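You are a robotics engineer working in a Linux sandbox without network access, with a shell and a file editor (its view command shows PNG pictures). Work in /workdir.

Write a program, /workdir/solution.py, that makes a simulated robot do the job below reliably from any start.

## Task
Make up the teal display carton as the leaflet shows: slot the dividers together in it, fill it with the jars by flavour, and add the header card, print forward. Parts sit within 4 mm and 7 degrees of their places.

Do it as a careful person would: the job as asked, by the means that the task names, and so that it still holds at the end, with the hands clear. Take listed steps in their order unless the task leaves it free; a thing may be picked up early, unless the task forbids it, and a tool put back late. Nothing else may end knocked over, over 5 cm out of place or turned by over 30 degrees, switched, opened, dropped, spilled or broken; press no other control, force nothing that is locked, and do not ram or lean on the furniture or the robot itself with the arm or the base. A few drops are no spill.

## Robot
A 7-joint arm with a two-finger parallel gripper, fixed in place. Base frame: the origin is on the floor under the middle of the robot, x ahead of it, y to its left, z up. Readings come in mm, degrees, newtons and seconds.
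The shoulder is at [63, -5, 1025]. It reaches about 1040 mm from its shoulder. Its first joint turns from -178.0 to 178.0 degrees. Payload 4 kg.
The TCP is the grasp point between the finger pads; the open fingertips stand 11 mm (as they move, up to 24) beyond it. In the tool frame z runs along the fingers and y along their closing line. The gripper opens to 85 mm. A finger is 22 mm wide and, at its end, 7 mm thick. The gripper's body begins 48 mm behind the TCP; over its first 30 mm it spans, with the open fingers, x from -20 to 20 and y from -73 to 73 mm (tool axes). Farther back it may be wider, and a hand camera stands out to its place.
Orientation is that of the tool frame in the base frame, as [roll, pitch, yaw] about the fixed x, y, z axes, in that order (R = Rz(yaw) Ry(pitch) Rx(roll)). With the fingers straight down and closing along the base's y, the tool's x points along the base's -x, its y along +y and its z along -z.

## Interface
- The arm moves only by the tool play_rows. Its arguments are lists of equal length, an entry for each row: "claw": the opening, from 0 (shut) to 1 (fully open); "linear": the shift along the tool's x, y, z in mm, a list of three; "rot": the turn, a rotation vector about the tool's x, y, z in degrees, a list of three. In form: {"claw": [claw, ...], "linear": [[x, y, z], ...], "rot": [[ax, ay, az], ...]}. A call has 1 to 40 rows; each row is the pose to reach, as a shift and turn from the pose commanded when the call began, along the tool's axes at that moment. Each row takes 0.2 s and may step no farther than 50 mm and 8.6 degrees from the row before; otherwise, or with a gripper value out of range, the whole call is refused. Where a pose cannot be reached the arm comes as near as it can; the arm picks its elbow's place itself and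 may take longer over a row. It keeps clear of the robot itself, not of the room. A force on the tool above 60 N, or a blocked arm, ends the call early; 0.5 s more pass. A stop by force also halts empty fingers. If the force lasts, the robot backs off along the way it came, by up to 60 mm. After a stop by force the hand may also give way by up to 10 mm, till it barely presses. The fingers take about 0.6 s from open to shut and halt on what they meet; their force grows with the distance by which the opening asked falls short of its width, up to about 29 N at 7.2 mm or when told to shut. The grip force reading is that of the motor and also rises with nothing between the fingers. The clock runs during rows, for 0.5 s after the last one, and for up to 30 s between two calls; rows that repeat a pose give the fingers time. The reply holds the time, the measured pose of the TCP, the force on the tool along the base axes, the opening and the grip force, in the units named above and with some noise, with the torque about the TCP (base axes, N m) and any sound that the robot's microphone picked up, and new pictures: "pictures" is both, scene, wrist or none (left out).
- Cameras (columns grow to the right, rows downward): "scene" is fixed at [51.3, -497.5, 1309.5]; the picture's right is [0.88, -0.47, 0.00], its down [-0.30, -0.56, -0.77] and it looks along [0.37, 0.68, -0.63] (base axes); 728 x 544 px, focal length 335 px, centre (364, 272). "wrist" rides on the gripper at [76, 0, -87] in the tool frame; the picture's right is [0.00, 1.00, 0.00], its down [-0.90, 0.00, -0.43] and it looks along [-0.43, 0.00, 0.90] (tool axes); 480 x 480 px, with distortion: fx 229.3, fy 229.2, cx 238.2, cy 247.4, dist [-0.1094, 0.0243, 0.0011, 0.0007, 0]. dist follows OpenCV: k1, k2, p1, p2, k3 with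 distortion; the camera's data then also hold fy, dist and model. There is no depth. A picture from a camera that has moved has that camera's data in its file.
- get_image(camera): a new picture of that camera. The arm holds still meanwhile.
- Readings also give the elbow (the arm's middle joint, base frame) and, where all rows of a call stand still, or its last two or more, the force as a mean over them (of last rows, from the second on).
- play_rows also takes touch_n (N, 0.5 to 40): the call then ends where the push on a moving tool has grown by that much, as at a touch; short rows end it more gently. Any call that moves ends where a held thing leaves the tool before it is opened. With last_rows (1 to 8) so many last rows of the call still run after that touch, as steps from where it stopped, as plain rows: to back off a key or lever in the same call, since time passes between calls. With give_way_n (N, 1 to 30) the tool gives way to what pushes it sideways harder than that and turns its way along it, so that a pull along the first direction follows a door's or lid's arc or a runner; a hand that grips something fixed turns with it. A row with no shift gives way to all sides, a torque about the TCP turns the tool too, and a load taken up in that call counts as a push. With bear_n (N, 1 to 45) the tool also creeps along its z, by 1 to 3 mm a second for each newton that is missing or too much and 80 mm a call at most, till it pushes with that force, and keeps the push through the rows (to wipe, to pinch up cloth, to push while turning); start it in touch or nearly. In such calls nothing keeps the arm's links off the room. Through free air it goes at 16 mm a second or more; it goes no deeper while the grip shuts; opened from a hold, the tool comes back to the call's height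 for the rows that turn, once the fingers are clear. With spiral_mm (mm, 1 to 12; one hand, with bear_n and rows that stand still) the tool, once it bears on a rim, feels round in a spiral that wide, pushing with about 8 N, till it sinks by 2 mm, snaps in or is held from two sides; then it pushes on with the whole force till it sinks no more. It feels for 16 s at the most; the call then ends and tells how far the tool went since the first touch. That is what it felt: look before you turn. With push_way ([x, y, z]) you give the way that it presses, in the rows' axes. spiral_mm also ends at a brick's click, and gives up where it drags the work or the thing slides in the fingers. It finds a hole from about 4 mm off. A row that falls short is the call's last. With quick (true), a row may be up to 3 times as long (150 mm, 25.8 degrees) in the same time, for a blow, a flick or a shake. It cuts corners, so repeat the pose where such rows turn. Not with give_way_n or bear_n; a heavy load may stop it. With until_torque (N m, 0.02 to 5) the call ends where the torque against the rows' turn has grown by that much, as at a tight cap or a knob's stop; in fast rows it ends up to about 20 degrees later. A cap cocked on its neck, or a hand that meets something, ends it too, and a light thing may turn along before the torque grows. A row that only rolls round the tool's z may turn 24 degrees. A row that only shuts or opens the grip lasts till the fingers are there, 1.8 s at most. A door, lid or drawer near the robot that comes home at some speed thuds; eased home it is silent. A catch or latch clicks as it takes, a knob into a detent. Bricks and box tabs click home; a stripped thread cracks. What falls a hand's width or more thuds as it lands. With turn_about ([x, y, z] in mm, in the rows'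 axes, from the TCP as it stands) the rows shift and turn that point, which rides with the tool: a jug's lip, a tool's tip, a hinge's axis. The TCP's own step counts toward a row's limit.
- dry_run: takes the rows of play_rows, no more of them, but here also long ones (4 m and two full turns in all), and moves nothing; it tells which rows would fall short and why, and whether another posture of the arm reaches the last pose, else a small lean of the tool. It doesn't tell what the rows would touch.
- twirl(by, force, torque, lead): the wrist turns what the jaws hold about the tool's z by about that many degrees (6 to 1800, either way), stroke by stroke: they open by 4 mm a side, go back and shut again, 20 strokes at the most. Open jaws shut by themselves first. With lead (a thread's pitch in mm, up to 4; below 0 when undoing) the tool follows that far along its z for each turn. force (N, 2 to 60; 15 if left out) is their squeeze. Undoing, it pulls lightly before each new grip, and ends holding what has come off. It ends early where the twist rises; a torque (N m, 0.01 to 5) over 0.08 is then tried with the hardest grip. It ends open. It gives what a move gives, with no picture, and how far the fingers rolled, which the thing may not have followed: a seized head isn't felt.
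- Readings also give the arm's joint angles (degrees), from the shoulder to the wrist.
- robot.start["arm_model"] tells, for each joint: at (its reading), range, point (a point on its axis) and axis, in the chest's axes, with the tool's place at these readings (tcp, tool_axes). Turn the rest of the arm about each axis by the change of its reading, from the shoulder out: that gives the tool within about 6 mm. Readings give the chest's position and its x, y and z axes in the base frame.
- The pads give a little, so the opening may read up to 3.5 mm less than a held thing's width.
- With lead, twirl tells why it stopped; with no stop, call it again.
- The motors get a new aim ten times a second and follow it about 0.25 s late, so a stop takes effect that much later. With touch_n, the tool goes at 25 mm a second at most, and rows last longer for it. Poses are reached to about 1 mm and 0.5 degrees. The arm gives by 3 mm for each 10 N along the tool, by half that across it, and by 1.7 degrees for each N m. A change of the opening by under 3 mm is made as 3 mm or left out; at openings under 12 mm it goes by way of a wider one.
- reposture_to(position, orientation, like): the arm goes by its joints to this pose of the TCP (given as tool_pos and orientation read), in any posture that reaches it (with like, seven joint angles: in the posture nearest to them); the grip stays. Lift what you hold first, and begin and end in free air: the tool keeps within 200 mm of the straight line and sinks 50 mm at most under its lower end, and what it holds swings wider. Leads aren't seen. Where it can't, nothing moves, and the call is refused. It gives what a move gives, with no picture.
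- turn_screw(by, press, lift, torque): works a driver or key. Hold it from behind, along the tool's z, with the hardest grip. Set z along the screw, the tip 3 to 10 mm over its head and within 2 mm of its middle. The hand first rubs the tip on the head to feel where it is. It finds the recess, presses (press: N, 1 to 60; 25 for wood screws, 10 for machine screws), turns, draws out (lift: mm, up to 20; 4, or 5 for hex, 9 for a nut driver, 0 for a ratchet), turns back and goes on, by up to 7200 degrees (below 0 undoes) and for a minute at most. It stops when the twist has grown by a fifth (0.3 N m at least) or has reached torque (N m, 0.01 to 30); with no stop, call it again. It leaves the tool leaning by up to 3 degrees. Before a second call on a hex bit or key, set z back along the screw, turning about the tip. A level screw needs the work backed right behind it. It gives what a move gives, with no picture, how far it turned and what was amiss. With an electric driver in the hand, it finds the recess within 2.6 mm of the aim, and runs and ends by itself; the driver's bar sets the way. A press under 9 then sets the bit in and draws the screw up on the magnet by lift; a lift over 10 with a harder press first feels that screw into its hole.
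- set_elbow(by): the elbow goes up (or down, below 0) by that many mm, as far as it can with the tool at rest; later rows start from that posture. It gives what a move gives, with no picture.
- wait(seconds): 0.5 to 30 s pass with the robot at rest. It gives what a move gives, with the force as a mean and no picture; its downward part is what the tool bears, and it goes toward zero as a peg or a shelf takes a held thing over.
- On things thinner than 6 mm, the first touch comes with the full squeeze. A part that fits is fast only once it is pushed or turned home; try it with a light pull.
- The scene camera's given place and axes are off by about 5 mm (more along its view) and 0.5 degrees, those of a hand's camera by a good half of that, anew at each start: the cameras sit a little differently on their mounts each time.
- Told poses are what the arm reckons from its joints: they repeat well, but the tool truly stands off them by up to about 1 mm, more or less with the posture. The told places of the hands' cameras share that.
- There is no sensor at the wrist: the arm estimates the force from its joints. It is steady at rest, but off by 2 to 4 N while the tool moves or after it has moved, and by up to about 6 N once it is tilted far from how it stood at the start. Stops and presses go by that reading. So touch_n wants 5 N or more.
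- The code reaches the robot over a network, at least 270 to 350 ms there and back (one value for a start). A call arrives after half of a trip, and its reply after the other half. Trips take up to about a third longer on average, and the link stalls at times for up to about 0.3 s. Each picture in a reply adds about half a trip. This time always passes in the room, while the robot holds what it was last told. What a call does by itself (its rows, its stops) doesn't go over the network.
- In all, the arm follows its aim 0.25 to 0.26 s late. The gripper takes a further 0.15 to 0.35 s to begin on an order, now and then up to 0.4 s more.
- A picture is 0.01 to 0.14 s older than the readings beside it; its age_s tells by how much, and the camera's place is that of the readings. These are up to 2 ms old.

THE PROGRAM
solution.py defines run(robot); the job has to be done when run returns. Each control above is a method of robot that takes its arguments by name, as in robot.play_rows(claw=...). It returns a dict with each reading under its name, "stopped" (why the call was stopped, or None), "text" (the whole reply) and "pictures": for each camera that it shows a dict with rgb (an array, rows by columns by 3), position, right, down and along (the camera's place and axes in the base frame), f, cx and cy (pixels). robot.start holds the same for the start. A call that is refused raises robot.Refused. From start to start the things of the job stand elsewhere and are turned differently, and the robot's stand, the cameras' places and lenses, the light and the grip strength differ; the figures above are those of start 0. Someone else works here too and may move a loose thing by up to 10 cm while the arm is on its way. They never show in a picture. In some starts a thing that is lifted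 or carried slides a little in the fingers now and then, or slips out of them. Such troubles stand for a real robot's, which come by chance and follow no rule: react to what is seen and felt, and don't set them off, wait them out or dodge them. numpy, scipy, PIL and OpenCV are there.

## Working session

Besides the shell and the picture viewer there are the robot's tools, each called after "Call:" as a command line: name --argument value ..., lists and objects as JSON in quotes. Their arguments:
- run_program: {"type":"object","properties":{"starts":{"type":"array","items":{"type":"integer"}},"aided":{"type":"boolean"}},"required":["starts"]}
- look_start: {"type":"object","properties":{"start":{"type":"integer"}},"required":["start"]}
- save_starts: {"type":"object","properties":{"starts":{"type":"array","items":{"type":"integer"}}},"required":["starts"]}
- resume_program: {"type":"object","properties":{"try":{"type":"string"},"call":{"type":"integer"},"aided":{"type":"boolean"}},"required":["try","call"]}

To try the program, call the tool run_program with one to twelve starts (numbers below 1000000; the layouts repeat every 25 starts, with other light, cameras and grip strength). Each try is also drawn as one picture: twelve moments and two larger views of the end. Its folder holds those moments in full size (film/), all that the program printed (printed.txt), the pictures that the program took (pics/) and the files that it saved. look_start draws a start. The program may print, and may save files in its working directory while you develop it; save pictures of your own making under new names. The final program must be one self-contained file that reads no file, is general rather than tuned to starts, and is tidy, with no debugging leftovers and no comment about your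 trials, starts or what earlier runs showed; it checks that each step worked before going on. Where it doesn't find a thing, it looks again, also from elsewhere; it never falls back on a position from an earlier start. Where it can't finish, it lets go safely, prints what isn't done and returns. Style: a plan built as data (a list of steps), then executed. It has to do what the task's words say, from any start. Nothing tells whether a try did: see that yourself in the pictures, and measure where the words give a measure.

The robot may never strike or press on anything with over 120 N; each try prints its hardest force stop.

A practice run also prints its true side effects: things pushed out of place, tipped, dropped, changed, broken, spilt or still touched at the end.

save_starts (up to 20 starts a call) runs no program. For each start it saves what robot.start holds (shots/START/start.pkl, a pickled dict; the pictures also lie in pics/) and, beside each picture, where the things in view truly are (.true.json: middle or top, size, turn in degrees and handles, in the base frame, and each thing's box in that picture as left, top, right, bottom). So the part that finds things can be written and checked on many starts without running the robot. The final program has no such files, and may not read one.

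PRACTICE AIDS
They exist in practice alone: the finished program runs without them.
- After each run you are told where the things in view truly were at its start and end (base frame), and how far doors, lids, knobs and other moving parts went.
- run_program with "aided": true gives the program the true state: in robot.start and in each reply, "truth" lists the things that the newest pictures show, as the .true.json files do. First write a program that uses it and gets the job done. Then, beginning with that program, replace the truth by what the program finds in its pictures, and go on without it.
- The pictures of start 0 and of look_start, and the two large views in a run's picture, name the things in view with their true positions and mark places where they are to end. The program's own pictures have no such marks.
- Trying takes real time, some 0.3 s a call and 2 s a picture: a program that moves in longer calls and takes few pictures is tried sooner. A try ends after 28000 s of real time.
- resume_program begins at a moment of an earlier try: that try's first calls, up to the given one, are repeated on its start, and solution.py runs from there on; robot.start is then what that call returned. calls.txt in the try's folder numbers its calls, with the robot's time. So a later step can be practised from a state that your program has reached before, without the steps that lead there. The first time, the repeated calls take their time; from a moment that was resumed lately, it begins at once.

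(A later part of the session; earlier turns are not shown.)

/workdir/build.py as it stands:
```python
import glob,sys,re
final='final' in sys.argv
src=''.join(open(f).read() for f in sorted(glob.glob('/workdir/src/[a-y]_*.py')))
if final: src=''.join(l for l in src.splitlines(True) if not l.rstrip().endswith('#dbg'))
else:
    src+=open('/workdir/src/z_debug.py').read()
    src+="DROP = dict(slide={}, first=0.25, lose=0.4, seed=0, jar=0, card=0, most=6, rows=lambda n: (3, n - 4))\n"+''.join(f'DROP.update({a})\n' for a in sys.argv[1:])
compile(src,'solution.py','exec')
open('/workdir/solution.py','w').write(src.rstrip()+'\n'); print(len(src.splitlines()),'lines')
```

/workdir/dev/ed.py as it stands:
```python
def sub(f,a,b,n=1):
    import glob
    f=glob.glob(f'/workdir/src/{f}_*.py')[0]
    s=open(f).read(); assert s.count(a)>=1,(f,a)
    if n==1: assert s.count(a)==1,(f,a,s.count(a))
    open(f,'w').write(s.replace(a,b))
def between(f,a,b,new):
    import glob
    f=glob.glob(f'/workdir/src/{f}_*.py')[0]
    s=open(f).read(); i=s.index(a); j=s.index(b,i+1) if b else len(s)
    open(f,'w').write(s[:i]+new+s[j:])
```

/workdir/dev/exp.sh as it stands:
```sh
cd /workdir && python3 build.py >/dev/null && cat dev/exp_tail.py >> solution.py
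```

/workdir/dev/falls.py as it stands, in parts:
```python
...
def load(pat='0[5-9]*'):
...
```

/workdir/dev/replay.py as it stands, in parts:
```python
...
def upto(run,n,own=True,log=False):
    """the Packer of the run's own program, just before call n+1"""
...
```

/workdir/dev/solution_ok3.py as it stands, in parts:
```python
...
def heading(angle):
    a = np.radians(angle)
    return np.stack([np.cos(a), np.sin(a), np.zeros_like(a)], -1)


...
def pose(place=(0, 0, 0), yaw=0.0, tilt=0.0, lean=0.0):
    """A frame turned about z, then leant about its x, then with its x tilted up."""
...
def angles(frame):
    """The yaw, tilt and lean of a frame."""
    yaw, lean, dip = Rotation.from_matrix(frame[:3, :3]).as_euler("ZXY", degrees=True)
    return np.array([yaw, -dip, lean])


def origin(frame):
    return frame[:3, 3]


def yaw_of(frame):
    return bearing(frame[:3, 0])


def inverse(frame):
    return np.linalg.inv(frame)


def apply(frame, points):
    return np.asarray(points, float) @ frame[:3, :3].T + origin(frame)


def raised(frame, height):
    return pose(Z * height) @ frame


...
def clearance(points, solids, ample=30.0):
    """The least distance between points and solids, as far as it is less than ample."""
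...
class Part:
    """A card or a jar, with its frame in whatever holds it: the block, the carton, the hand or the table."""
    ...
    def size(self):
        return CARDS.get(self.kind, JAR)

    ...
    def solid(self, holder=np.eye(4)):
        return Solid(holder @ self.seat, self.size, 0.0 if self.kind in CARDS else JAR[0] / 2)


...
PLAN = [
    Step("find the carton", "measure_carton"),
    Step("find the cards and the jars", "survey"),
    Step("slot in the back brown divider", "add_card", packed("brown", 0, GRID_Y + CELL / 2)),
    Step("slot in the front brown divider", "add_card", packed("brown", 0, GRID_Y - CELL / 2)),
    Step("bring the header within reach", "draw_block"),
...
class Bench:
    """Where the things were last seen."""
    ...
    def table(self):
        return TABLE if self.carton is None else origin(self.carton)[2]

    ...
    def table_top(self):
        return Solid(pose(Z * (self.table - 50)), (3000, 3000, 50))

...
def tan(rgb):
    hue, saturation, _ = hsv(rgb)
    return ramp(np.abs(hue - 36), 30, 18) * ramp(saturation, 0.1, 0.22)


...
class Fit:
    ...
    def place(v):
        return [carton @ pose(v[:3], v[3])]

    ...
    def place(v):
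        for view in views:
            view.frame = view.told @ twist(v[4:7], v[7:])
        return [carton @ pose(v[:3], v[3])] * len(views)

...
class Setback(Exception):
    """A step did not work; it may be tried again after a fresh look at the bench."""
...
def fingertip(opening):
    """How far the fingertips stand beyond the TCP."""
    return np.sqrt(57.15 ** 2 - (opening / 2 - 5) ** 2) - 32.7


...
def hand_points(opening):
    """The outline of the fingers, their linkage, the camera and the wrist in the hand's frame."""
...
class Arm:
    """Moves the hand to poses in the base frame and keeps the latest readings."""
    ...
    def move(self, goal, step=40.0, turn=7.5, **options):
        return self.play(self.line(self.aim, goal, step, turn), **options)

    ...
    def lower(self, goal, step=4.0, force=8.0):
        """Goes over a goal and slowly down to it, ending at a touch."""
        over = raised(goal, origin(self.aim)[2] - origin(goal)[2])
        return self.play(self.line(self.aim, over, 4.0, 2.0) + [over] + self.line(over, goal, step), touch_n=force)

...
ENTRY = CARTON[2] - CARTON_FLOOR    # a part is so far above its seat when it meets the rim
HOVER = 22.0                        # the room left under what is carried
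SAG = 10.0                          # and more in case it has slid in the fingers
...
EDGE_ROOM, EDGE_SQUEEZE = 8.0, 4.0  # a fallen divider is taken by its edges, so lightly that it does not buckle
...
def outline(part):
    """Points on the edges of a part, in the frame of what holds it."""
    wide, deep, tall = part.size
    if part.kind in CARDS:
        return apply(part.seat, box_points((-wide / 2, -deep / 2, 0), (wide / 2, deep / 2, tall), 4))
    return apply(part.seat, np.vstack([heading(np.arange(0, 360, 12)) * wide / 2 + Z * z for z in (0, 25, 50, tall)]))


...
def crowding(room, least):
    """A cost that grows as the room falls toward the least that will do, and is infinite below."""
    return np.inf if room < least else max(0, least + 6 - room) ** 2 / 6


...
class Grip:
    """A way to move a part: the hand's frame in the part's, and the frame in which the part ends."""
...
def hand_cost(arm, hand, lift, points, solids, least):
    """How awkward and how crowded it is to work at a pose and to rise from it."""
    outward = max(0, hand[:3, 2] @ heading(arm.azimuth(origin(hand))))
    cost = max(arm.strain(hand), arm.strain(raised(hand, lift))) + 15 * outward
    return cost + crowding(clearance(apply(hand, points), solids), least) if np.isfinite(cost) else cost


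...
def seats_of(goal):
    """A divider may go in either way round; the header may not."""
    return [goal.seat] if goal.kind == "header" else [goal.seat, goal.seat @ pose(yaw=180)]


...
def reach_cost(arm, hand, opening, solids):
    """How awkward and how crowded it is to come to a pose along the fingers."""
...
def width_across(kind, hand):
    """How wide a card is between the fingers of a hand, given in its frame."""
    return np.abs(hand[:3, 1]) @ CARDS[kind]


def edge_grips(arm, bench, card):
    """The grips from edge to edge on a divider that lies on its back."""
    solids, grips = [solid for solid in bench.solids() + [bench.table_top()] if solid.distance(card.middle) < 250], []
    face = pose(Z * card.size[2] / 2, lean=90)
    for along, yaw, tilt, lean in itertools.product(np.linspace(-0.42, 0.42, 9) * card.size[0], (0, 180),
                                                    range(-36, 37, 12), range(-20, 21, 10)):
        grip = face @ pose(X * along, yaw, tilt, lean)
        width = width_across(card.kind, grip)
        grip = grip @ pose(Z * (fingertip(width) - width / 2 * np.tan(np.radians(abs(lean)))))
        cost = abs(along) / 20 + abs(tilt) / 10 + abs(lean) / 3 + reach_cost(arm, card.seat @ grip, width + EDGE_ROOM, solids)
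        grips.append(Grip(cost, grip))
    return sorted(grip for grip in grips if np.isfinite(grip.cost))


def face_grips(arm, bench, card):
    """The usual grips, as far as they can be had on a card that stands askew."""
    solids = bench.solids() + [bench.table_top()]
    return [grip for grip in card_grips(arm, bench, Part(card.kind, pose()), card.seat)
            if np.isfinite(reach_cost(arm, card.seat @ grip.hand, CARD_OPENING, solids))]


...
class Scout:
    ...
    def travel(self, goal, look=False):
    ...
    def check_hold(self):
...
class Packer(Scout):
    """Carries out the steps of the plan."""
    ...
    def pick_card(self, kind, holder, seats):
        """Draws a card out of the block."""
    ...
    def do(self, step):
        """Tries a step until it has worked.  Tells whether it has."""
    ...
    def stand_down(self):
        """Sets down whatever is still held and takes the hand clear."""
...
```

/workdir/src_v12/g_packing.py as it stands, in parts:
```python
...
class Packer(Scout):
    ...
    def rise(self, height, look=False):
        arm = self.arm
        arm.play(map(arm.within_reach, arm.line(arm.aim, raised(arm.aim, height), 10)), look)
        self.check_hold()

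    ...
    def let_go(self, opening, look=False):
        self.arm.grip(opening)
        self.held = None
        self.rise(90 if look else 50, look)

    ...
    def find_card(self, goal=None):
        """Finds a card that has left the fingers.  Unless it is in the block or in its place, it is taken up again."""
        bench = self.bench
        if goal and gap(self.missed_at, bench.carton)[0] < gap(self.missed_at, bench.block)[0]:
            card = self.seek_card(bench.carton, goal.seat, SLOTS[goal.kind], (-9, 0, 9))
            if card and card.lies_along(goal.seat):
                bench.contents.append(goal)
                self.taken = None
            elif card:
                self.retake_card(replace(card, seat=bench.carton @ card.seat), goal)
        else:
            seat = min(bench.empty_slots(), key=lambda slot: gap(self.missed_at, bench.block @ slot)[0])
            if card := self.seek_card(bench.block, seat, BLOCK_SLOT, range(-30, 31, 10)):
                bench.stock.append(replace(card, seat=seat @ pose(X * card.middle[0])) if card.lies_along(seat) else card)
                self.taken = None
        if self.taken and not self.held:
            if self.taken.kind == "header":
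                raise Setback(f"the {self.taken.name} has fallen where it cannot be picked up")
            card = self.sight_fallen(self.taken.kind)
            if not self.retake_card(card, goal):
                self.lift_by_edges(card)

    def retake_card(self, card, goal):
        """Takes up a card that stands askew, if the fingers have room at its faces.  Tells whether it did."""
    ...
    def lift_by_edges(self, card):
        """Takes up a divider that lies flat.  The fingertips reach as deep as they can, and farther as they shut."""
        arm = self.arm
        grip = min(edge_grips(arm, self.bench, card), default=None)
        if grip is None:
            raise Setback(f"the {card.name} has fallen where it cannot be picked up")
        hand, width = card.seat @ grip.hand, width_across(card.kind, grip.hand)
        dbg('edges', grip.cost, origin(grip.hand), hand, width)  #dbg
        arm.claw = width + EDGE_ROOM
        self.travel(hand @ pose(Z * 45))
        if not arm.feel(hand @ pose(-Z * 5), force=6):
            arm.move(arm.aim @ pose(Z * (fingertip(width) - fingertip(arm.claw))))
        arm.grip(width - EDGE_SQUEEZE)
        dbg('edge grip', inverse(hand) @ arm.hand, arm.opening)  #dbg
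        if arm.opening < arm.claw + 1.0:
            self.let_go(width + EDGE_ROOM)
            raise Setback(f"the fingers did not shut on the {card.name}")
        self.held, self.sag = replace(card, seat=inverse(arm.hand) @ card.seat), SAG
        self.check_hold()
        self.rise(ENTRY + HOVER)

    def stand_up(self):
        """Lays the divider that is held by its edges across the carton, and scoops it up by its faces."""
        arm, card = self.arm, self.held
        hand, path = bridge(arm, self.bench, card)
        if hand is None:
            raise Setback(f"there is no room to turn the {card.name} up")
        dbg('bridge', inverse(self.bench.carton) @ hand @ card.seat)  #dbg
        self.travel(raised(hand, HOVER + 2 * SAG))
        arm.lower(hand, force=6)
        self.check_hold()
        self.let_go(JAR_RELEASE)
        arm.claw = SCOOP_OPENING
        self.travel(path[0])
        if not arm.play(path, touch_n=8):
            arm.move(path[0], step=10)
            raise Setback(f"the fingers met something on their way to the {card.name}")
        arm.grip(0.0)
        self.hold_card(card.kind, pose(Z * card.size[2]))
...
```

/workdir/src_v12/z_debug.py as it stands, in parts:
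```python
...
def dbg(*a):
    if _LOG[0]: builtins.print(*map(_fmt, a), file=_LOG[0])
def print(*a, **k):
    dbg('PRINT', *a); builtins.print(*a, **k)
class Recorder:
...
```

```bash
cd /workdir && cat src/d_arm.py; sed -n 1,200p src/a_geometry.py | grep -n "^def \|^class " 
```

```text
# ---------------------------------------------------------------------- arm

# The hand's frame is the tool's turned over: x to the camera's side, z to the wrist.
TURN_OVER = np.diag([1.0, -1.0, -1.0, 1.0])
FULL_OPEN = 85.0
FOLDED = 255.0      # the elbow lets the wrist come no nearer to the shoulder


class Setback(Exception):
    """A step did not work; it may be tried again after a fresh look at the bench."""


class Jam(Setback):
    """A part did not go in; it may be tried again at once."""


def fingertip(opening):
    """How far the fingertips stand beyond the TCP."""
    return np.sqrt(57.15 ** 2 - (opening / 2 - 5) ** 2) - 32.7


def strokes(corners, spacing):
    """Points along the lines from corner to corner."""
    corners = np.asarray(corners, float)
    return np.vstack([np.linspace(a, b, 2 + int(np.linalg.norm(b - a) / spacing)) for a, b in zip(corners, corners[1:])])


def box_points(low, high, spacing):
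    corners = list(itertools.product(*zip(low, high)))
    return np.vstack([strokes(pair, spacing) for pair in itertools.combinations(corners, 2)
                      if np.count_nonzero(np.subtract(*pair)) == 1])


@cache
def hand_points(opening):
    """The outline of the fingers, their linkage, the camera and the wrist in the hand's frame."""
    half, tip = opening / 2, fingertip(opening)
    swing = np.radians(33.6) - np.arcsin((half - 5) / 57.15)
    knuckle = (13.5, 38.6 + 31.8 * np.cos(swing), 83.6 - 31.8 * np.sin(swing))
    finger = strokes([(0, half, -tip), (11, half, -tip), (11, half + 7.5, -tip), (0, half + 7.5, -tip),
                      (11, half + 7.5, -tip), (11, half + 8, 32 - tip), (13.5, half + 13, 37 - tip),
                      (13.5, half + 24.5, 45 - tip), knuckle, (13.5, knuckle[1], 100)], 3)
    parts = [finger * (sx, sy, 1) for sx in (-1, 1) for sy in (-1, 1)]
    parts += [box_points(low, high, 6) for low, high in (((58, -22, 78), (104, 22, 122)), ((30, -48, 130), (85, 48, 165)),
                                                         ((-65, -18, 72), (-35, 18, 130)), ((-20, -9, 48), (20, 9, 68)))]
    parts += [heading(np.arange(0, 360, 10)) * radius + Z * z
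              for z, radius in ((68, 36), (85, 39), (105, 39), (135, 47), (170, 47), (220, 47), (265, 55), (310, 65))]
    return np.vstack(parts)


class Arm:
    """Moves the hand to poses in the base frame and keeps the latest readings."""

    def __init__(self, robot):
        self.robot = robot
        model = robot.start["arm_model"]
        joints = np.array(model["point"] + [model["tcp"]], float)
        self.shoulder = np.array(robot.start["chest position"]) + (*joints[0, :2], joints[1, 2])
        self.upper, self.fore, self.neck = (np.linalg.norm(joints[k + 2] - joints[k]) for k in (1, 3, 5))
        self.correction = np.eye(4)
        self.take(robot.start)
        self.aim, self.claw = self.hand, min(self.opening, FULL_OPEN)
        self.mount = inverse(self.hand) @ self.look().told

    def take(self, reply):
        self.reply, self.opening, self.push = reply, reply["opening"], reply["wrist_force"][2]
        self.hand = pose(reply["tool_pos"])
        self.hand[:3, :3] = Rotation.from_euler("xyz", reply["orientation"], degrees=True).as_matrix()
        self.hand = self.hand @ TURN_OVER
        if "wrist" in reply.get("pictures", {}):
            self.view = View(reply["pictures"]["wrist"], self.opening, self.correction)

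    def azimuth(self, place):
        return bearing(place - self.shoulder)

    def wrist(self, hand):
        """The wrist's middle, from the shoulder."""
        return apply(hand, Z * self.neck) - self.shoulder

    def spare_reach(self, hand):
        return self.upper + self.fore - 11 - np.linalg.norm(self.wrist(hand))

    def wrist_angles(self, hand):
        """How far the wrist is bent and rolled at a pose within reach, with the elbow up."""
        wrist = self.wrist(hand)
        span, out = max(np.linalg.norm(wrist), FOLDED), unit(wrist)
        along = (span ** 2 + self.upper ** 2 - self.fore ** 2) / (2 * span)
        elbow = out * along + unit(Z - out * out[2]) * np.sqrt(self.upper ** 2 - along ** 2)
        forearm = unit(wrist - elbow) @ hand[:3, :3]
        return np.degrees(np.arccos(-forearm[2])), abs(bearing(forearm))

    def too_far(self, hand):
        return self.spare_reach(hand) < 0 or self.wrist_angles(hand)[0] > 114

    def strain(self, hand):
        """How awkward a pose is; infinite where it is out of reach."""
        if self.too_far(hand) or np.linalg.norm(self.wrist(hand)) < FOLDED:
            return np.inf
        spare, (bend, roll) = self.spare_reach(hand), self.wrist_angles(hand)
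        if roll > 162:
            return np.inf
        return max(0, 30 - spare) / 10 + max(0, 30 - bend) / 4 + max(0, bend - 100) / 7 + (roll / 110) ** 4

    def within_reach(self, hand):
        """The pose, drawn toward the robot as far as is needed to reach it."""
        while self.too_far(hand) and np.linalg.norm(self.wrist(hand)[:2]) > 300:
            hand = pose(-2 * unit(self.wrist(hand) * (1, 1, 0))) @ hand
        return hand

    def viewpoint(self, target, yaw, slant, distance):
        """The pose that shows a target clear of the fingers, along a line of sight that slants toward yaw."""
        sight = unit(self.mount[:3, :3] @ (0, -0.25, 1))
        hand = pose(yaw=yaw, tilt=slant - np.degrees(np.arcsin(sight[0])))
        return pose(target - apply(hand, origin(self.mount) + sight * distance)) @ hand

    def line(self, start, end, step=40.0, turn=7.5):
        """Poses from start to end, turning the way that keeps the last joint off its stop."""
        ends = []
        for hand in (start, end):
            yaw, tilt, lean = angles(hand)
            outward = self.azimuth(origin(hand))
            ends.append(np.array([*origin(hand), outward + wrap(yaw - outward), tilt, lean]))
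        change = ends[1] - ends[0]
        count = int(np.ceil(max(np.linalg.norm(change[:3]) / step, np.linalg.norm(change[3:]) / turn) - 1e-6))
        return [pose(v[:3], *v[3:]) for v in np.linspace(*ends, count + 1)[1:]]

    def play(self, poses, look=False, **options):
        """Goes through the poses, one a row.  Tells whether it got to the last."""
        poses = list(poses) or [self.aim]
        poses += poses[-1:] * (2 if look else 0)
        for first in range(0, len(poses), 40):
            rows = poses[first:first + 40]
            steps = [TURN_OVER @ inverse(self.aim) @ hand @ TURN_OVER for hand in rows]
            if look and first + 40 >= len(poses):
                options["pictures"] = "wrist"
            self.take(self.robot.play_rows(claw=[self.claw / FULL_OPEN] * len(rows),
                                           linear=[origin(step).tolist() for step in steps],
                                           rot=[turn_of(step).tolist() for step in steps], **options))
            miss = inverse(rows[-1]) @ self.hand
            dbg('      miss', origin(miss), turn_of(miss))  #dbg
            if self.reply["stopped"] or np.linalg.norm(origin(miss)) > 4 or np.linalg.norm(turn_of(miss)) > 2:
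                self.aim = self.hand
                return False
            self.aim = rows[-1] @ twist(0.2 * origin(miss), 0.2 * turn_of(miss))
        return True

    def move(self, goal, step=40.0, turn=7.5, **options):
        return self.play(self.line(self.aim, goal, step, turn), **options)

    def feel(self, goal, force=8.0, **options):
        """A slow move that ends at a touch."""
        return self.move(goal, step=4.0, turn=2.0, touch_n=force, **options)

    def lower(self, goal, step=4.0, force=8.0):
        """Goes over a goal and slowly down to it, ending at a touch."""
        over = raised(goal, origin(self.aim)[2] - origin(goal)[2])
        return self.play(self.line(self.aim, over, 4.0, 2.0) + [over] + self.line(over, goal, step), touch_n=force)

    def grip(self, opening, look=False):
        self.claw = opening
        self.play([self.aim] * 2, look)

    def look(self):
        self.view = View(self.robot.get_image(camera="wrist")["pictures"]["wrist"], self.opening, self.correction)
        return self.view

    def contorted(self):
        joints = self.reply["joint angles"]
        return abs(joints[2]) > 60 or joints[5] < 0

    def raise_elbow(self):
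        """Brings the elbow back up where it has swung far to one side."""
        out, elbow = unit(self.wrist(self.hand)), np.array(self.reply["elbow"]) - self.shoulder
        swung, up = elbow - out * (elbow @ out), unit(Z - out * out[2])
        if unit(swung) @ up < 0.8 and abs(self.reply["joint angles"][6]) < 110:
            self.take(self.robot.set_elbow(by=float(np.linalg.norm(swung) * up[2] - swung[2])))

    def face(self, azimuth):
        """Takes the ready posture: elbow up, hand high and the last joint in mid range."""
        ready = pose(self.shoulder + heading(azimuth) * 400 + Z * 65, azimuth)
        turned = Rotation.from_matrix((ready @ TURN_OVER)[:3, :3]).as_euler("xyz", degrees=True)
        try:
            self.take(self.robot.reposture_to(position=origin(ready).tolist(), orientation=turned.tolist(),
                                              like=[azimuth, 15, 0, 80, 0, 85, 0]))
            self.aim = ready if gap(ready, self.hand)[0] < 2 else self.hand
        except self.robot.Refused:
            self.move(ready)


24:def wrap(angle):
28:def unit(v):
32:def heading(angle):
37:def bearing(v):
41:def pose(place=(0, 0, 0), yaw=0.0, tilt=0.0, lean=0.0):
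52:def angles(frame):
58:def origin(frame):
62:def yaw_of(frame):
66:def inverse(frame):
70:def apply(frame, points):
74:def raised(frame, height):
78:def turn_of(frame):
82:def twist(shift, turn):
88:def gap(a, b):
95:class Solid:
109:def room_at(points, solids):
114:def clearance(points, solids, ample=30.0):
```

```bash
cd /workdir && sed -n 1,125p src/a_geometry.py; sed -n 140,175p src/b_things.py; cat src/z_debug.py | sed -n 1,200p | grep -n "DROP" | head -20; cat dev/short.sh; cat dev/ed.py
```

```text
"""Makes up the drink mix display: dividers, jars by flavour, header card.

Lengths are in mm and angles in degrees.  A pose is a 4 x 4 matrix.  The frame of
a thing has its origin in the middle of its foot, x to its right, y to its back.
"""
import itertools
from contextlib import suppress
from copy import copy
from dataclasses import dataclass, field, replace
from functools import cache

import cv2
import numpy as np
from scipy.ndimage import gaussian_filter1d, maximum_filter
from scipy.optimize import least_squares, linear_sum_assignment
from scipy.spatial.transform import Rotation


# ----------------------------------------------------------------- geometry

X, Y, Z = np.eye(3)


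def wrap(angle):
    return (angle + 180.0) % 360.0 - 180.0


def unit(v):
    return v / np.maximum(np.linalg.norm(v, axis=-1, keepdims=True), 1e-9)


def heading(angle):
    a = np.radians(angle)
    return np.stack([np.cos(a), np.sin(a), np.zeros_like(a)], -1)


def bearing(v):
    return float(np.degrees(np.arctan2(v[1], v[0])))


def pose(place=(0, 0, 0), yaw=0.0, tilt=0.0, lean=0.0):
    """A frame turned about z, then leant about its x, then with its x tilted up."""
    (ca, ct, cl), (sa, st, sl) = (f(np.radians([yaw, tilt, lean])) for f in (np.cos, np.sin))
    frame = np.eye(4)
    frame[:3, :3] = (np.array([[ca, -sa, 0], [sa, ca, 0], [0, 0, 1]])
                     @ np.array([[1, 0, 0], [0, cl, -sl], [0, sl, cl]])
                     @ np.array([[ct, 0, -st], [0, 1, 0], [st, 0, ct]]))
    frame[:3, 3] = place
    return frame


def angles(frame):
    """The yaw, tilt and lean of a frame."""
    yaw, lean, dip = Rotation.from_matrix(frame[:3, :3]).as_euler("ZXY", degrees=True)
    return np.array([yaw, -dip, lean])


def origin(frame):
    return frame[:3, 3]


def yaw_of(frame):
    return bearing(frame[:3, 0])


def inverse(frame):
    return np.linalg.inv(frame)


def apply(frame, points):
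    return np.asarray(points, float) @ frame[:3, :3].T + origin(frame)


def raised(frame, height):
    return pose(Z * height) @ frame


def turn_of(frame):
    return Rotation.from_matrix(frame[:3, :3]).as_rotvec(degrees=True)


def twist(shift, turn):
    frame = pose(shift)
    frame[:3, :3] = Rotation.from_rotvec(turn, degrees=True).as_matrix()
    return frame


def gap(a, b):
    """The distance and the angle between two poses."""
    step = inverse(a) @ b
    return np.linalg.norm(origin(step)), np.linalg.norm(turn_of(step))


@dataclass(eq=False)
class Solid:
    """A box standing on its frame's origin, with its upright edges rounded."""
    frame: np.ndarray
    size: tuple
    rounding: float = 0.0

    def distance(self, points):
        half = np.array(self.size) / 2
        local = np.abs((points - origin(self.frame)) @ self.frame[:3, :3] - Z * half[2]) - half
        x, y, z = local[..., 0] + self.rounding, local[..., 1] + self.rounding, local[..., 2]
        side = np.hypot(np.maximum(x, 0), np.maximum(y, 0)) + np.minimum(np.maximum(x, y), 0) - self.rounding
        return np.hypot(np.maximum(side, 0), np.maximum(z, 0)) + np.minimum(np.maximum(side, z), 0)


def room_at(points, solids):
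    """The distance from each point to the nearest solid."""
    return np.min([solid.distance(points) for solid in solids], 0)


def clearance(points, solids, ample=30.0):
    """The least distance between points and solids, as far as it is less than ample."""
    least = ample
    for solid in solids:
        low = points[points[:, 2] < origin(solid.frame)[2] + solid.size[2] + ample]
        least = solid.distance(low).min(initial=least)
    return least


    def table_top(self):
        return Solid(pose(Z * (self.table - 50)), (3000, 3000, 50))

    def solids(self, without=None):
        return (self.parts(without) + ([] if self.carton is None else self.walls())
                + ([] if self.block is None else [Solid(self.block, BLOCK)]))

    def free_spots(self):
        """The spots, those with the most room around them first."""
        return sorted(self.spots, key=lambda spot: -room_at(origin(spot) + Z * 20, self.solids()))


40:        p = DROP['jar'] if 45 < op < 53 else DROP['card'] if 1 < op < 5 else 0
41:        if DROP.get('once'):
43:            p = DROP['once'].get(key[1], 0) if key[0] in ('brown', 'white') and key not in s.seen and 'touch_n' not in kw and n > 10 else 0
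45:        if kw['claw'][0] == 0 and 'touch_n' not in kw and n > 10 and s.drops < DROP['most'] and s.rng.random() < p:
46:            k = int(s.rng.integers(*DROP['rows'](n))); m = min(n, k + 7); s.drops += 1
72:        self.plans, self.rng = {}, np.random.default_rng(DROP['seed'] + int(self.arm.correction[0, 3] * 1e4) % 9973)
74:    plan = self.plans.setdefault(key, (self.rng.random() < DROP['slide'].get(key[0], 0), self.rng.random() < DROP['first']))
78:        lose = self.rng.random() < DROP['lose']
99:    if not hasattr(self, 'rng2'): self.rng2 = np.random.default_rng(DROP['seed'] + int(self.arm.correction[0, 3] * 1e4) % 9973)
101:    if self.rng2.random() < DROP.get('shallow', {}).get(kind, 0): _trick['rng'] = self.rng2
cd /workdir; python3 build.py "$1" >/dev/null; cat dev/short_tail.py >> solution.py
def sub(f,a,b,n=1):
    import glob
    f=glob.glob(f'/workdir/src/{f}_*.py')[0]
    s=open(f).read(); assert s.count(a)>=1,(f,a)
    if n==1: assert s.count(a)==1,(f,a,s.count(a))
    open(f,'w').write(s.replace(a,b))
def between(f,a,b,new):
    import glob
    f=glob.glob(f'/workdir/src/{f}_*.py')[0]
    s=open(f).read(); i=s.index(a); j=s.index(b,i+1) if b else len(s)
    open(f,'w').write(s[:i]+new+s[j:])
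```

```bash
cd /workdir/dev && python3 - <<'E'
from ed import *
sub('e','''def face_grips(arm, bench, card):''','''def card_slide(arm, bench, card):
    """The first and last pose of the shut fingers as they slide a fallen divider to where it lies flat and free."""
    solids, points, best = bench.solids(), hand_points(0), Grip(np.inf)
    edge = min((card.seat, card.seat @ pose(Z * card.size[2], tilt=180)), key=lambda frame: origin(frame)[2])
    flat = pose((*origin(edge)[:2], bench.table + 2), yaw_of(edge), lean=-90)
    hands = [pose(apply(edge, Z * 18), yaw_of(edge) + yaw, tilt) @ pose(Z * fingertip(0))
             for tilt in (0, 15, -15, 30, -30) for yaw in range(0, 360, 90)]
    room, margin = min(clearance(outline(card), solids), 3) - 2, min(bench.margin(card.middle), 0) - 15
    for distance, turn in itertools.product((20, 35, 50, 70, 95, 125, 160), range(0, 360, 30)):
        shift = heading(yaw_of(edge) + turn) * distance
        moved = replace(card, seat=pose(shift) @ flat)
        way = np.vstack([outline(card) + shift * share for share in np.linspace(0, 1, 2 + distance // 4)])
        cost = distance / 12 + crowding(clearance(outline(moved), solids), 4)
        if cost < best.cost and bench.margin(moved.middle) > margin and clearance(way, solids) > room:
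            cost += min(edge_grips(arm, bench, moved, (0,), 2 * EDGE_ROOM), default=Grip(np.inf)).cost
            for hand in hands if cost < best.cost else ():
                effort = max(hand_cost(arm, pose(shift * share) @ hand, 45, points, solids, 2) for share in (0, 0.5, 1))
                best = min(best, Grip(cost + effort + 10 * (1 - hand[2, 2]), hand, pose(shift) @ hand))
    return best.hand, best.seat


def face_grips(arm, bench, card):''')
between('e','def edge_grips(','def card_slide(','''def edge_grips(arm, bench, card, leans=(-20, -10, 0, 10, 20), room=EDGE_ROOM):
    """The grips from edge to edge on a divider that lies on its back."""
    solids, grips = [solid for solid in bench.solids() + [bench.table_top()] if solid.distance(card.middle) < 250], []
    face = pose(Z * card.size[2] / 2, lean=90)
    for along, yaw, tilt, lean in itertools.product(np.linspace(-0.42, 0.42, 9) * card.size[0], (0, 180),
                                                    range(-36, 37, 12), leans):
        grip = face @ pose(X * along, yaw, tilt, lean)
        width = width_across(card.kind, grip)
        grip = grip @ pose(Z * (fingertip(width) - width / 2 * np.tan(np.radians(abs(lean)))))
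        cost = abs(along) / 20 + abs(tilt) / 10 + abs(lean) / 3 + reach_cost(arm, card.seat @ grip, width + room, solids)
        grips.append(Grip(cost, grip))
    return sorted(grip for grip in grips if np.isfinite(grip.cost))


''')
sub('b','''    def free_spots(self):''','''    def margin(self, place):
        """How far a place lies inside the ring of the things, where there is sure to be table."""
        ring = np.float32([origin(frame)[:2] for frame in (*self.spots, self.carton, self.block)])
        return cv2.pointPolygonTest(cv2.convexHull(ring), tuple(map(float, place[:2])), True)

    def free_spots(self):''')
E
cd .. && python3 build.py && cd dev && cat > s1.py <<'E'
from replay import *
import time,pickle,os
if not os.path.exists('/tmp/p759.pkl'):
    p=upto('060_start759',19)
    b=p.bench
    pickle.dump(dict(carton=b.carton,block=b.block,stock=[(c.kind,c.seat) for c in b.stock],jars=[(c.kind,c.seat) for c in b.jars],spots=b.spots,arm={k:getattr(p.arm,k) for k in('shoulder','upper','fore','neck')}),open('/tmp/p759.pkl','wb'))
d=pickle.load(open('/tmp/p759.pkl','rb'))
arm=Arm.__new__(Arm); arm.__dict__.update(d['arm'])
b=Bench(d['carton'],d['block'],[Part(*c) for c in d['stock']],[Part(*c) for c in d['jars']],[],d['spots'])
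f=pose((661.4,70.7,756.2),-118.9,179.6,-56.5)@pose(-Z*25); f=f@pose(yaw=180*(f[2,1]>0))
card=Part('brown',f)
t=time.time(); g=edge_grips(arm,b,card); print(len(g),time.time()-t)
t=time.time(); a,e=card_slide(arm,b,card); print(time.time()-t)
for h in (a,e): print(origin(inverse(b.block)@h).round(),angles(inverse(b.block)@h).round())
print(apply(inverse(b.block),card.middle), b.margin(card.middle))
E
timeout 500 python3 s1.py
```

```text
2387 lines
Could not slot in the back brown divider: the brown card has slipped out of the fingers
0 0.42897939682006836
0.4516587257385254Traceback (most recent call last):
  File "/workdir/dev/s1.py", line 14, in <module>
    for h in (a,e): print(origin(inverse(b.block)@h).round(),angles(inverse(b.block)@h).round())
                                 ~~~~~~~~~~~~~~~~^~
ValueError: matmul: Input operand 1 does not have enough dimensions (has 0, gufunc core with signature (n?,k),(k,m?)->(n?,m?) requires 1)
```

```bash
cd /workdir/dev && cat >> s1.py <<'E'
E
sed -i '/^for h in (a,e)/d' s1.py && cat >> s1.py <<'E'
for j in b.jars: print(j.kind, origin(inverse(b.block)@j.seat).round())
print('carton',origin(inverse(b.block)@b.carton).round(), yaw_of(inverse(b.block)@b.carton))
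solids=b.solids()
edge = min((card.seat, card.seat @ pose(Z * card.size[2], tilt=180)), key=lambda frame: origin(frame)[2])
flat = pose((*origin(edge)[:2], b.table + 2), yaw_of(edge), lean=-90)
print(clearance(outline(card),solids))
for distance in (20,35,50):
  for turn in range(0,360,30):
    shift = heading(yaw_of(edge) + turn) * distance
    moved = replace(card, seat=pose(shift) @ flat)
    way = np.vstack([outline(card) + shift * share for share in np.linspace(0, 1, 2 + distance // 4)])
    if clearance(outline(moved),solids)>-1: print(distance,turn,round(clearance(outline(moved),solids),1),round(clearance(way,solids),1),round(b.margin(moved.middle)),min(edge_grips(arm,b,moved,(0,),16),default=Grip(np.inf)).cost,min(edge_grips(arm,b,moved),default=Grip(np.inf)).cost)
E
python3 s1.py
```

```text
0 0.42238473892211914
0.4527003765106201
[  12.92 -109.82   15.22] 65.3299575299101
lemon [ 414. -194.    0.]
lemon [ 132. -169.    0.]
guava [ 325. -267.    0.]
guava [ 415. -281.    0.]
orange [ 203. -242.    0.]
guava [  51. -176.    0.]
orange [425. -71.   0.]
lemon [356.  81.   0.]
orange [-100. -141.    0.]
carton [230. -43.   0.] -19.002936101771652
0.40514565511617207
```

```bash
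cd /workdir/dev && python3 - <<'E'
from ed import *
between('e','def card_slide(','def face_grips(','''def card_slide(arm, bench, card):
    """The first and last pose of the shut fingers as they slide a fallen divider to where it lies flat and free.

    On its way it may nudge the loose jars a little, but nothing else.
    """
    solids, fixed, points, best = bench.solids(), replace(bench, jars=[]).solids(), hand_points(0), Grip(np.inf)
    edge = min((card.seat, card.seat @ pose(Z * card.size[2], tilt=180)), key=lambda frame: origin(frame)[2])
    flat = pose((*origin(edge)[:2], bench.table + 2), yaw_of(edge), lean=-90)
    hands = [pose(apply(edge, Z * 18), yaw_of(edge) + yaw, tilt) @ pose(Z * fingertip(0))
             for tilt in (0, 15, -15, 30, -30) for yaw in range(0, 360, 90)]
    for distance, turn in itertools.product((20, 27, 35, 45, 60, 80, 105, 135, 170), range(0, 360, 30)):
        shift = heading(yaw_of(edge) + turn) * distance
        moved = replace(card, seat=pose(shift) @ flat)
        way = np.vstack([outline(moved)] + [outline(card) + shift * share for share in np.arange(0, 1, 5 / distance)])
        nudge = max(0, -clearance(way * (1, 1, 0) + Z * (bench.table + 40), [jar.solid() for jar in bench.jars]))
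        cost = distance / 12 + nudge / 3
        if (cost < best.cost and nudge < 20 and clearance(way + 8 * Z, fixed) > -2
                and bench.margin(moved.middle) > min(bench.margin(card.middle), 0) - 15):
            cost += min(edge_grips(arm, bench, moved, (0,), 2 * EDGE_ROOM), default=Grip(np.inf)).cost
            for hand in hands if cost < best.cost else ():
                effort = max(hand_cost(arm, pose(shift * share) @ hand, 45, points, solids, 2) for share in (0, 0.5, 1))
                best = min(best, Grip(cost + effort + 10 * (1 - hand[2, 2]), hand, pose(shift) @ hand))
    return best.hand, best.seat


''')
E
cd .. && python3 build.py && cd dev && sed -i '/^for j in b.jars/,$d' s1.py && cat >> s1.py <<'E'
for h in (a,e): print(origin(inverse(b.block)@h).round(),angles(inverse(b.block)@h).round())
E
python3 s1.py
```

```text
2391 lines
0 0.43465518951416016
1.70796799659729
[  12.92 -109.82   15.22] 65.3299575299101
[   7. -116.   35.] [ 0. 15.  0.]
[   7. -151.   35.] [ 0. 15.  0.]
```

```bash
cd /workdir/dev && python3 - <<'E'
from ed import *
s=open('/workdir/src/g_packing.py').read()
if 'def slide_free' not in s:
    sub('g','''            if not self.retake_card(card, goal):
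                self.lift_by_edges(card)
''','''            if not self.retake_card(card, goal) and not self.lift_by_edges(card):
                self.slide_free(card)
''')
    sub('g','''        """Takes up a divider that lies flat.  The fingertips reach as deep as they can, and farther as they shut."""
''','''        """Takes up a divider that lies flat, with the fingertips as deep as they can go.  Tells whether it did."""
''')
    sub('g','''        if grip is None:
            raise Setback(f"the {card.name} has fallen where it cannot be picked up")
        hand, width''','''        if grip is None:
            return False
        hand, width''')
    sub('g','''            self.let_go(width + EDGE_ROOM)
            raise Setback(f"the fingers did not shut on the {card.name}")
        self.held, self.sag = replace(card, seat=inverse(arm.hand) @ card.seat), SAG
        self.check_hold()
        self.rise(ENTRY + HOVER)
''','''            self.let_go(width + EDGE_ROOM)
            return False
        self.held, self.sag = replace(card, seat=inverse(arm.hand) @ card.seat), SAG
        self.check_hold()
        self.rise(ENTRY + HOVER)
        return True

    def slide_free(self, card):
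        """Slides a divider that cannot be gripped to a better place, where it is then to be looked for."""
        arm = self.arm
        first, last = card_slide(arm, self.bench, card)
        if first is None:
            raise Setback(f"the {card.name} has fallen where it cannot be picked up")
        dbg('slide', first, last)  #dbg
        arm.claw = 0.0
        self.travel(raised(first, 45))
        arm.lower(raised(first, -15), force=5)
        arm.move(pose(origin(last - first)) @ arm.aim, step=1.5, bear_n=7)
        arm.aim = arm.hand
        self.last_held = self.missed_at = pose(card.middle + origin(last - first))
        self.rise(50)
        raise Setback(f"the fallen {card.name} had to be slid free")
''')
E
cat short_tail.py; cd .. && python3 build.py; sed -n 28,60p src/z_debug.py
```

```text
PLAN[:] = PLAN[:4]
_said = []
def print(*a):
    dbg('PRINT', *a)
    t = a[0].replace('Could not slot in the ', '')[:90]
    if t not in _said[-1:]: builtins.print(t)
    _said.append(t)
2408 lines
        r = dict(r)
        r['pictures'] = {c: dict(p, rgb=cv2.imencode('.png', np.asarray(p['rgb']))[1]) for c, p in (r.get('pictures') or {}).items()}
        pickle.dump((name, kw, r), s.f); s.f.flush()
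    def truth(s, r):
        t = r.get('truth') or []
        if isinstance(t, dict): t = t.get('things', [])
        for x in t:
            key = (x['name'], tuple(x.get('centre', ())), x.get('yaw'), x.get('tilt'))
            if key not in s.seen and any(w in x['name'] for w in ('jar', 'strip', 'header', 'carton')):
                s.seen[key] = 1; dbg('      TRUE', *key)
    def inject(s, kw):
        n = len(kw['claw']); op = s.last['opening']
        p = DROP['jar'] if 45 < op < 53 else DROP['card'] if 1 < op < 5 else 0
        if DROP.get('once'):
            pk = _PK[0]; key = (pk.held and pk.held.kind, len(pk.bench.contents))
            p = DROP['once'].get(key[1], 0) if key[0] in ('brown', 'white') and key not in s.seen and 'touch_n' not in kw and n > 10 else 0
            if p: s.seen[key] = 1
        if kw['claw'][0] == 0 and 'touch_n' not in kw and n > 10 and s.drops < DROP['most'] and s.rng.random() < p:
            k = int(s.rng.integers(*DROP['rows'](n))); m = min(n, k + 7); s.drops += 1
            dbg('INJECT', k, n)
            r = dict(s._r.play_rows(claw=[0] * k + [(op + 14) / 85] * (m - k), linear=kw['linear'][:m], rot=kw['rot'][:m], pictures='wrist'))
            r['stopped'] = 'the held thing left the tool'
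            return r
        return s._r.play_rows(**kw)
    def __getattr__(s, name):
        f = getattr(s._r, name)
        def call(**kw):
            r = s.inject(kw) if name == 'play_rows' and not s.replay else f(**kw)
            s.last = r if 'opening' in r else s.last; s.n += 1; s.save(name, kw, r)
            if 'tool_pos' in r:
                dbg(f'  #{s.n}', name[:5], len(kw.get('claw', ())), 'T' * ('touch_n' in kw) + 'P' * bool(r.get('pictures')), f"t{r['time']:.0f}", np.array(r['tool_pos']), 'F', np.array(r['wrist_force']), 'op', r['opening'],
                    'q', np.round(r['joint angles']), (r['stopped'] or '')[:70], r.get('sound') or '')
            else:
```

```bash
cd /workdir && cat > dev/exp_tail.py <<'E'

def run(robot):
    robot = Recorder(robot)
    p = Packer(robot); arm, bench = p.arm, p.bench
    p.do(PLAN[0]); p.do(PLAN[1])
    rng = np.random.default_rng(int(abs(arm.correction[0, 3]) * 1e4))
    goal = PLAN[2].part
    p.pick_card(goal.kind, bench.carton, seats_of(goal))
    for _ in range(200):
        if rng.random() < 0.8:
            seat = bench.block @ pose((rng.uniform(-20, 20), -100 - rng.uniform(20, 54), 0), rng.uniform(-8, 8))
        else:
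            seat = bench.block @ pose((rng.uniform(-20, 20), -41 - rng.uniform(22, 34), 22), rng.uniform(-4, 4))
        hand = seat @ inverse(p.held.seat)
        if clearance(outline(Part('brown', seat)) + 9 * Z, bench.solids()) > 3 and clearance(apply(hand, hand_points(20)), bench.solids()) > 2:
            break
    builtins.print('set at', origin(inverse(bench.block) @ seat).round())
    arm.lower(raised(hand, -1))
    arm.grip(14)
    arm.move(raised(arm.aim, 16))
    arm.move(pose(bench.block[:3, 1] * 14) @ arm.aim, step=3)
    p.missed_at = p.last_held = seat; p.held = None
    arm.move(pose(bench.block[:3, 1] * 8 + Z * 25) @ arm.aim, step=3)
    p.rise(80, look=True)
    first = [True]; real = p.add_card
    def add_card(goal):
        if first.pop() if first else False:
            raise Setback('laid')
        real(goal)
    p.add_card = add_card
    builtins.print('done' if p.do(PLAN[2]) else 'FAILED')
    p.stand_down()
ATTEMPTS = 7
E
sh dev/exp.sh
```

```text
(no output)
```

Call:
run_program --starts '[773,774,775,784]' --aided true

```text
start 773: the program ran to its end; ended at 912 s after 172 calls; force stops 0; side effects: none; picture: runs/062_start773/film.png
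truly, at the start (base frame, mm): display carton middle [626.0, -73.0, 767.0], turned -132.0 degrees; brown divider strip middle [718.0, 148.0, 771.0], turned -137.0 degrees; white divider strip middle [774.0, 88.0, 771.0], turned -137.0 degrees; brown divider strip middle [746.0, 118.0, 771.0], turned -137.0 degrees; white divider strip middle [802.0, 58.0, 771.0], turned -137.0 degrees; header card middle [829.0, 30.0, 821.0], turned -137.0 degrees; orange trial jar middle [676.0, 272.0, 782.0], turned 8.0 degrees; orange trial jar middle [473.0, 36.0, 782.0], turned -5.0 degrees; orange trial jar middle [462.0, -218.0, 782.0], turned -86.0 degrees; lemon trial jar middle [546.0, 89.0, 782.0], turned -24.0 degrees; lemon trial jar middle [403.0, -132.0, 782.0], turned -56.0 degrees; lemon trial jar middle [531.0, -343.0, 782.0], turned 93.0 degrees; guava trial jar middle [635.0, 153.0, 782.0], turned -58.0 degrees; guava trial jar middle [371.0, -16.0, 782.0], turned -151.0 degrees; guava trial jar middle [319.0, -75.0, 782.0], turned -149.0 degrees
truly, at the end (base frame, mm): display carton middle [626.0, -73.0, 767.0], turned -132.0 degrees; brown divider strip middle [727.0, 129.0, 775.0], turned -137.0 degrees; white divider strip middle [774.0, 88.0, 771.0], turned -137.0 degrees; brown divider strip middle [746.0, 116.0, 771.0], turned -137.0 degrees; white divider strip middle [802.0, 58.0, 771.0], turned -137.0 degrees; header card middle [828.0, 31.0, 821.0], turned -137.0 degrees; orange trial jar middle [676.0, 272.0, 782.0], turned 8.0 degrees; orange trial jar middle [473.0, 36.0, 782.0], turned -5.0 degrees; orange trial jar middle [462.0, -218.0, 782.0], turned -86.0 degrees; lemon trial jar middle [546.0, 89.0, 782.0], turned -24.0 degrees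; lemon trial jar middle [403.0, -132.0, 782.0], turned -56.0 degrees; lemon trial jar middle [531.0, -343.0, 782.0], turned 93.0 degrees; guava trial jar middle [635.0, 153.0, 782.0], turned -58.0 degrees; guava trial jar middle [371.0, -16.0, 782.0], turned -151.0 degrees; guava trial jar middle [319.0, -75.0, 782.0], turned -149.0 degrees; slotted block middle [776.0, 85.0, 751.0], turned -137.0 degrees
set at [  7. -73.  22.]
Could not slot in the back brown divider: laid
Could not slot in the back brown divider: the brown card has slipped out of the fingers
Could not slot in the back brown divider: the brown card has slipped out of the fingers
Could not slot in the back brown divider: the brown card has slipped out of the fingers
Could not slot in the back brown divider: the brown card has fallen where it cannot be picked up
Could not slot in the back brown divider: the brown card has fallen where it cannot be picked up
Could not slot in the back brown divider: the brown card has slipped out of the fingers
FAILED

start 774: the program ran to its end; ended at 927 s after 174 calls; force stops 0; side effects: none; picture: runs/062_start774/film.png
truly, at the start (base frame, mm): display carton middle [560.0, -170.0, 767.0], turned -48.0 degrees; brown divider strip middle [711.0, 53.0, 771.0], turned -157.0 degrees; white divider strip middle [743.0, -22.0, 771.0], turned -157.0 degrees; brown divider strip middle [727.0, 15.0, 771.0], turned -157.0 degrees; white divider strip middle [760.0, -60.0, 771.0], turned -157.0 degrees; header card middle [775.0, -96.0, 821.0], turned -157.0 degrees; orange trial jar middle [679.0, 144.0, 782.0], turned -10.0 degrees; orange trial jar middle [442.0, -81.0, 782.0], turned -49.0 degrees; orange trial jar middle [421.0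, -352.0, 782.0], turned -17.0 degrees; lemon trial jar middle [489.0, -20.0, 782.0], turned 164.0 degrees; lemon trial jar middle [408.0, -247.0, 782.0], turned 39.0 degrees; lemon trial jar middle [513.0, -418.0, 782.0], turned -54.0 degrees; guava trial jar middle [584.0, 83.0, 782.0], turned -11.0 degrees; guava trial jar middle [382.0, -139.0, 782.0], turned -56.0 degrees; guava trial jar middle [325.0, -207.0, 782.0], turned -24.0 degrees
truly, at the end (base frame, mm): display carton middle [560.0, -170.0, 767.0], turned -48.0 degrees; brown divider strip middle [706.0, 28.0, 775.0], turned -156.0 degrees; white divider strip middle [744.0, -24.0, 771.0], turned -156.0 degrees; brown divider strip middle [728.0, 13.0, 771.0], turned -156.0 degrees; white divider strip middle [760.0, -61.0, 771.0], turned -156.0 degrees; header card middle [775.0, -95.0, 821.0], turned -156.0 degrees; orange trial jar middle [679.0, 144.0, 782.0], turned -10.0 degrees; orange trial jar middle [442.0, -81.0, 782.0], turned -49.0 degrees; orange trial jar middle [421.0, -352.0, 782.0], turned -17.0 degrees; lemon trial jar middle [489.0, -20.0, 782.0], turned 164.0 degrees; lemon trial jar middle [408.0, -247.0, 782.0], turned 39.0 degrees; lemon trial jar middle [513.0, -418.0, 782.0], turned -54.0 degrees; guava trial jar middle [584.0, 83.0, 782.0], turned -11.0 degrees; guava trial jar middle [382.0, -139.0, 782.0], turned -56.0 degrees; guava trial jar middle [325.0, -207.0, 782.0], turned -24.0 degrees; slotted block middle [745.0, -26.0, 751.0], turned -156.0 degrees
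set at [ 17. -73.  22.]
Could not slot in the back brown divider: laid
Could not slot in the back brown divider: the brown card has fallen where it cannot be picked up
Could not slot in the back brown divider: the brown card has fallen where it cannot be picked up
Could not slot in the back brown divider: the brown card has fallen where it cannot be picked up
Could not slot in the back brown divider: the brown card has fallen where it cannot be picked up
Could not slot in the back brown divider: the brown card has fallen where it cannot be picked up
Could not slot in the back brown divider: the brown card has fallen where it cannot be picked up
FAILED

start 775: the program ran to its end; ended at 915 s after 176 calls; force stops 0; side effects: none; picture: runs/062_start775/film.png
truly, at the start (base frame, mm): display carton middle [611.0, -192.0, 767.0], turned -135.0 degrees; brown divider strip middle [736.0, -29.0, 771.0], turned -136.0 degrees; white divider strip middle [793.0, -88.0, 771.0], turned -136.0 degrees; brown divider strip middle [765.0, -58.0, 771.0], turned -136.0 degrees; white divider strip middle [821.0, -118.0, 771.0], turned -136.0 degrees; header card middle [848.0, -146.0, 821.0], turned -136.0 degrees; orange trial jar middle [736.0, 63.0, 782.0], turned -147.0 degrees; orange trial jar middle [502.0, -54.0, 782.0], turned -55.0 degrees; orange trial jar middle [488.0, -331.0, 782.0], turned -27.0 degrees; lemon trial jar middle [567.0, -6.0, 782.0], turned -37.0 degrees; lemon trial jar middle [448.0, -249.0, 782.0], turned -74.0 degrees; lemon trial jar middle [577.0, -376.0, 782.0], turned -14.0 degrees; guava trial jar middle [649.0, 27.0, 782.0], turned -29.0 degrees; guava trial jar middle [454.0, -118.0, 782.0], turned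 138.0 degrees; guava trial jar middle [331.0, -239.0, 782.0], turned -50.0 degrees; slotted block middle [795.0, -90.0, 751.0], turned -136.0 degrees
truly, at the end (base frame, mm): display carton middle [611.0, -192.0, 767.0], turned -135.0 degrees; brown divider strip middle [754.0, -40.0, 775.0], turned -136.0 degrees; white divider strip middle [794.0, -89.0, 771.0], turned -136.0 degrees; brown divider strip middle [767.0, -58.0, 771.0], turned -136.0 degrees; white divider strip middle [822.0, -118.0, 771.0], turned -136.0 degrees; header card middle [848.0, -145.0, 821.0], turned -136.0 degrees; orange trial jar middle [736.0, 63.0, 782.0], turned -147.0 degrees; orange trial jar middle [502.0, -54.0, 782.0], turned -55.0 degrees; orange trial jar middle [488.0, -331.0, 782.0], turned -27.0 degrees; lemon trial jar middle [567.0, -6.0, 782.0], turned -37.0 degrees; lemon trial jar middle [448.0, -249.0, 782.0], turned -74.0 degrees; lemon trial jar middle [577.0, -376.0, 782.0], turned -14.0 degrees; guava trial jar middle [649.0, 27.0, 782.0], turned -29.0 degrees; guava trial jar middle [454.0, -118.0, 782.0], turned 138.0 degrees; guava trial jar middle [331.0, -239.0, 782.0], turned -50.0 degrees; slotted block middle [796.0, -91.0, 751.0], turned -136.0 degrees
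set at [ -6. -64.  22.]
Could not slot in the back brown divider: laid
Could not slot in the back brown divider: the brown card has fallen where it cannot be picked up
Could not slot in the back brown divider: the brown card has fallen where it cannot be picked up
Could not slot in the back brown divider: the brown card has fallen where it cannot be picked up
Could not slot in the back brown divider: the brown card has fallen where it cannot be picked up
Could not slot in the back brown divider: the brown card has fallen where it cannot be picked up
Could not slot in the back brown divider: the brown card has fallen where it cannot be picked up
FAILED

start 784: the program ran to its end; ended at 902 s after 174 calls; force stops 0; side effects: none; picture: runs/062_start784/film.png
truly, at the start (base frame, mm): display carton middle [614.0, -152.0, 767.0], turned -138.0 degrees; brown divider strip middle [692.0, 67.0, 771.0], turned -119.0 degrees; white divider strip middle [764.0, 28.0, 771.0], turned -119.0 degrees; brown divider strip middle [728.0, 47.0, 771.0], turned -119.0 degrees; white divider strip middle [800.0, 8.0, 771.0], turned -119.0 degrees; header card middle [834.0, -11.0, 821.0], turned -119.0 degrees; orange trial jar middle [692.0, 183.0, 782.0], turned -4.0 degrees; orange trial jar middle [454.0, -30.0, 782.0], turned 35.0 degrees; orange trial jar middle [493.0, -309.0, 782.0], turned 42.0 degrees; lemon trial jar middle [551.0, -5.0, 782.0], turned -29.0 degrees; lemon trial jar middle [391.0, -238.0, 782.0], turned 145.0 degrees; lemon trial jar middle [661.0, -325.0, 782.0], turned -137.0 degrees; guava trial jar middle [586.0, 70.0, 782.0], turned -36.0 degrees; guava trial jar middle [370.0, -123.0, 782.0], turned 20.0 degrees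; guava trial jar middle [314.0, -196.0, 782.0], turned 155.0 degrees
truly, at the end (base frame, mm): display carton middle [614.0, -152.0, 767.0], turned -138.0 degrees; brown divider strip middle [716.0, 66.0, 775.0], turned -118.0 degrees; white divider strip middle [766.0, 27.0, 771.0], turned -118.0 degrees; brown divider strip middle [731.0, 46.0, 771.0], turned -118.0 degrees; white divider strip middle [802.0, 7.0, 771.0], turned -118.0 degrees; header card middle [835.0, -10.0, 821.0], turned -118.0 degrees; orange trial jar middle [692.0, 183.0, 782.0], turned -4.0 degrees; orange trial jar middle [454.0, -30.0, 782.0], turned 35.0 degrees; orange trial jar middle [493.0, -309.0, 782.0], turned 42.0 degrees; lemon trial jar middle [551.0, -5.0, 782.0], turned -29.0 degrees; lemon trial jar middle [391.0, -238.0, 782.0], turned 145.0 degrees; lemon trial jar middle [661.0, -325.0, 782.0], turned -137.0 degrees; guava trial jar middle [583.0, 72.0, 782.0], turned -36.0 degrees; guava trial jar middle [370.0, -123.0, 782.0], turned 20.0 degrees; guava trial jar middle [314.0, -196.0, 782.0], turned 155.0 degrees; slotted block middle [768.0, 25.0, 751.0], turned -118.0 degrees
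set at [-14. -66.  22.]
Could not slot in the back brown divider: laid
Could not slot in the back brown divider: the brown card has fallen where it cannot be picked up
Could not slot in the back brown divider: the brown card has fallen where it cannot be picked up
Could not slot in the back brown divider: the brown card has fallen where it cannot be picked up
Could not slot in the back brown divider: the brown card has fallen where it cannot be picked up
Could not slot in the back brown divider: the brown card has fallen where it cannot be picked up
Could not slot in the back brown divider: the brown card has fallen where it cannot be picked up
FAILED
```

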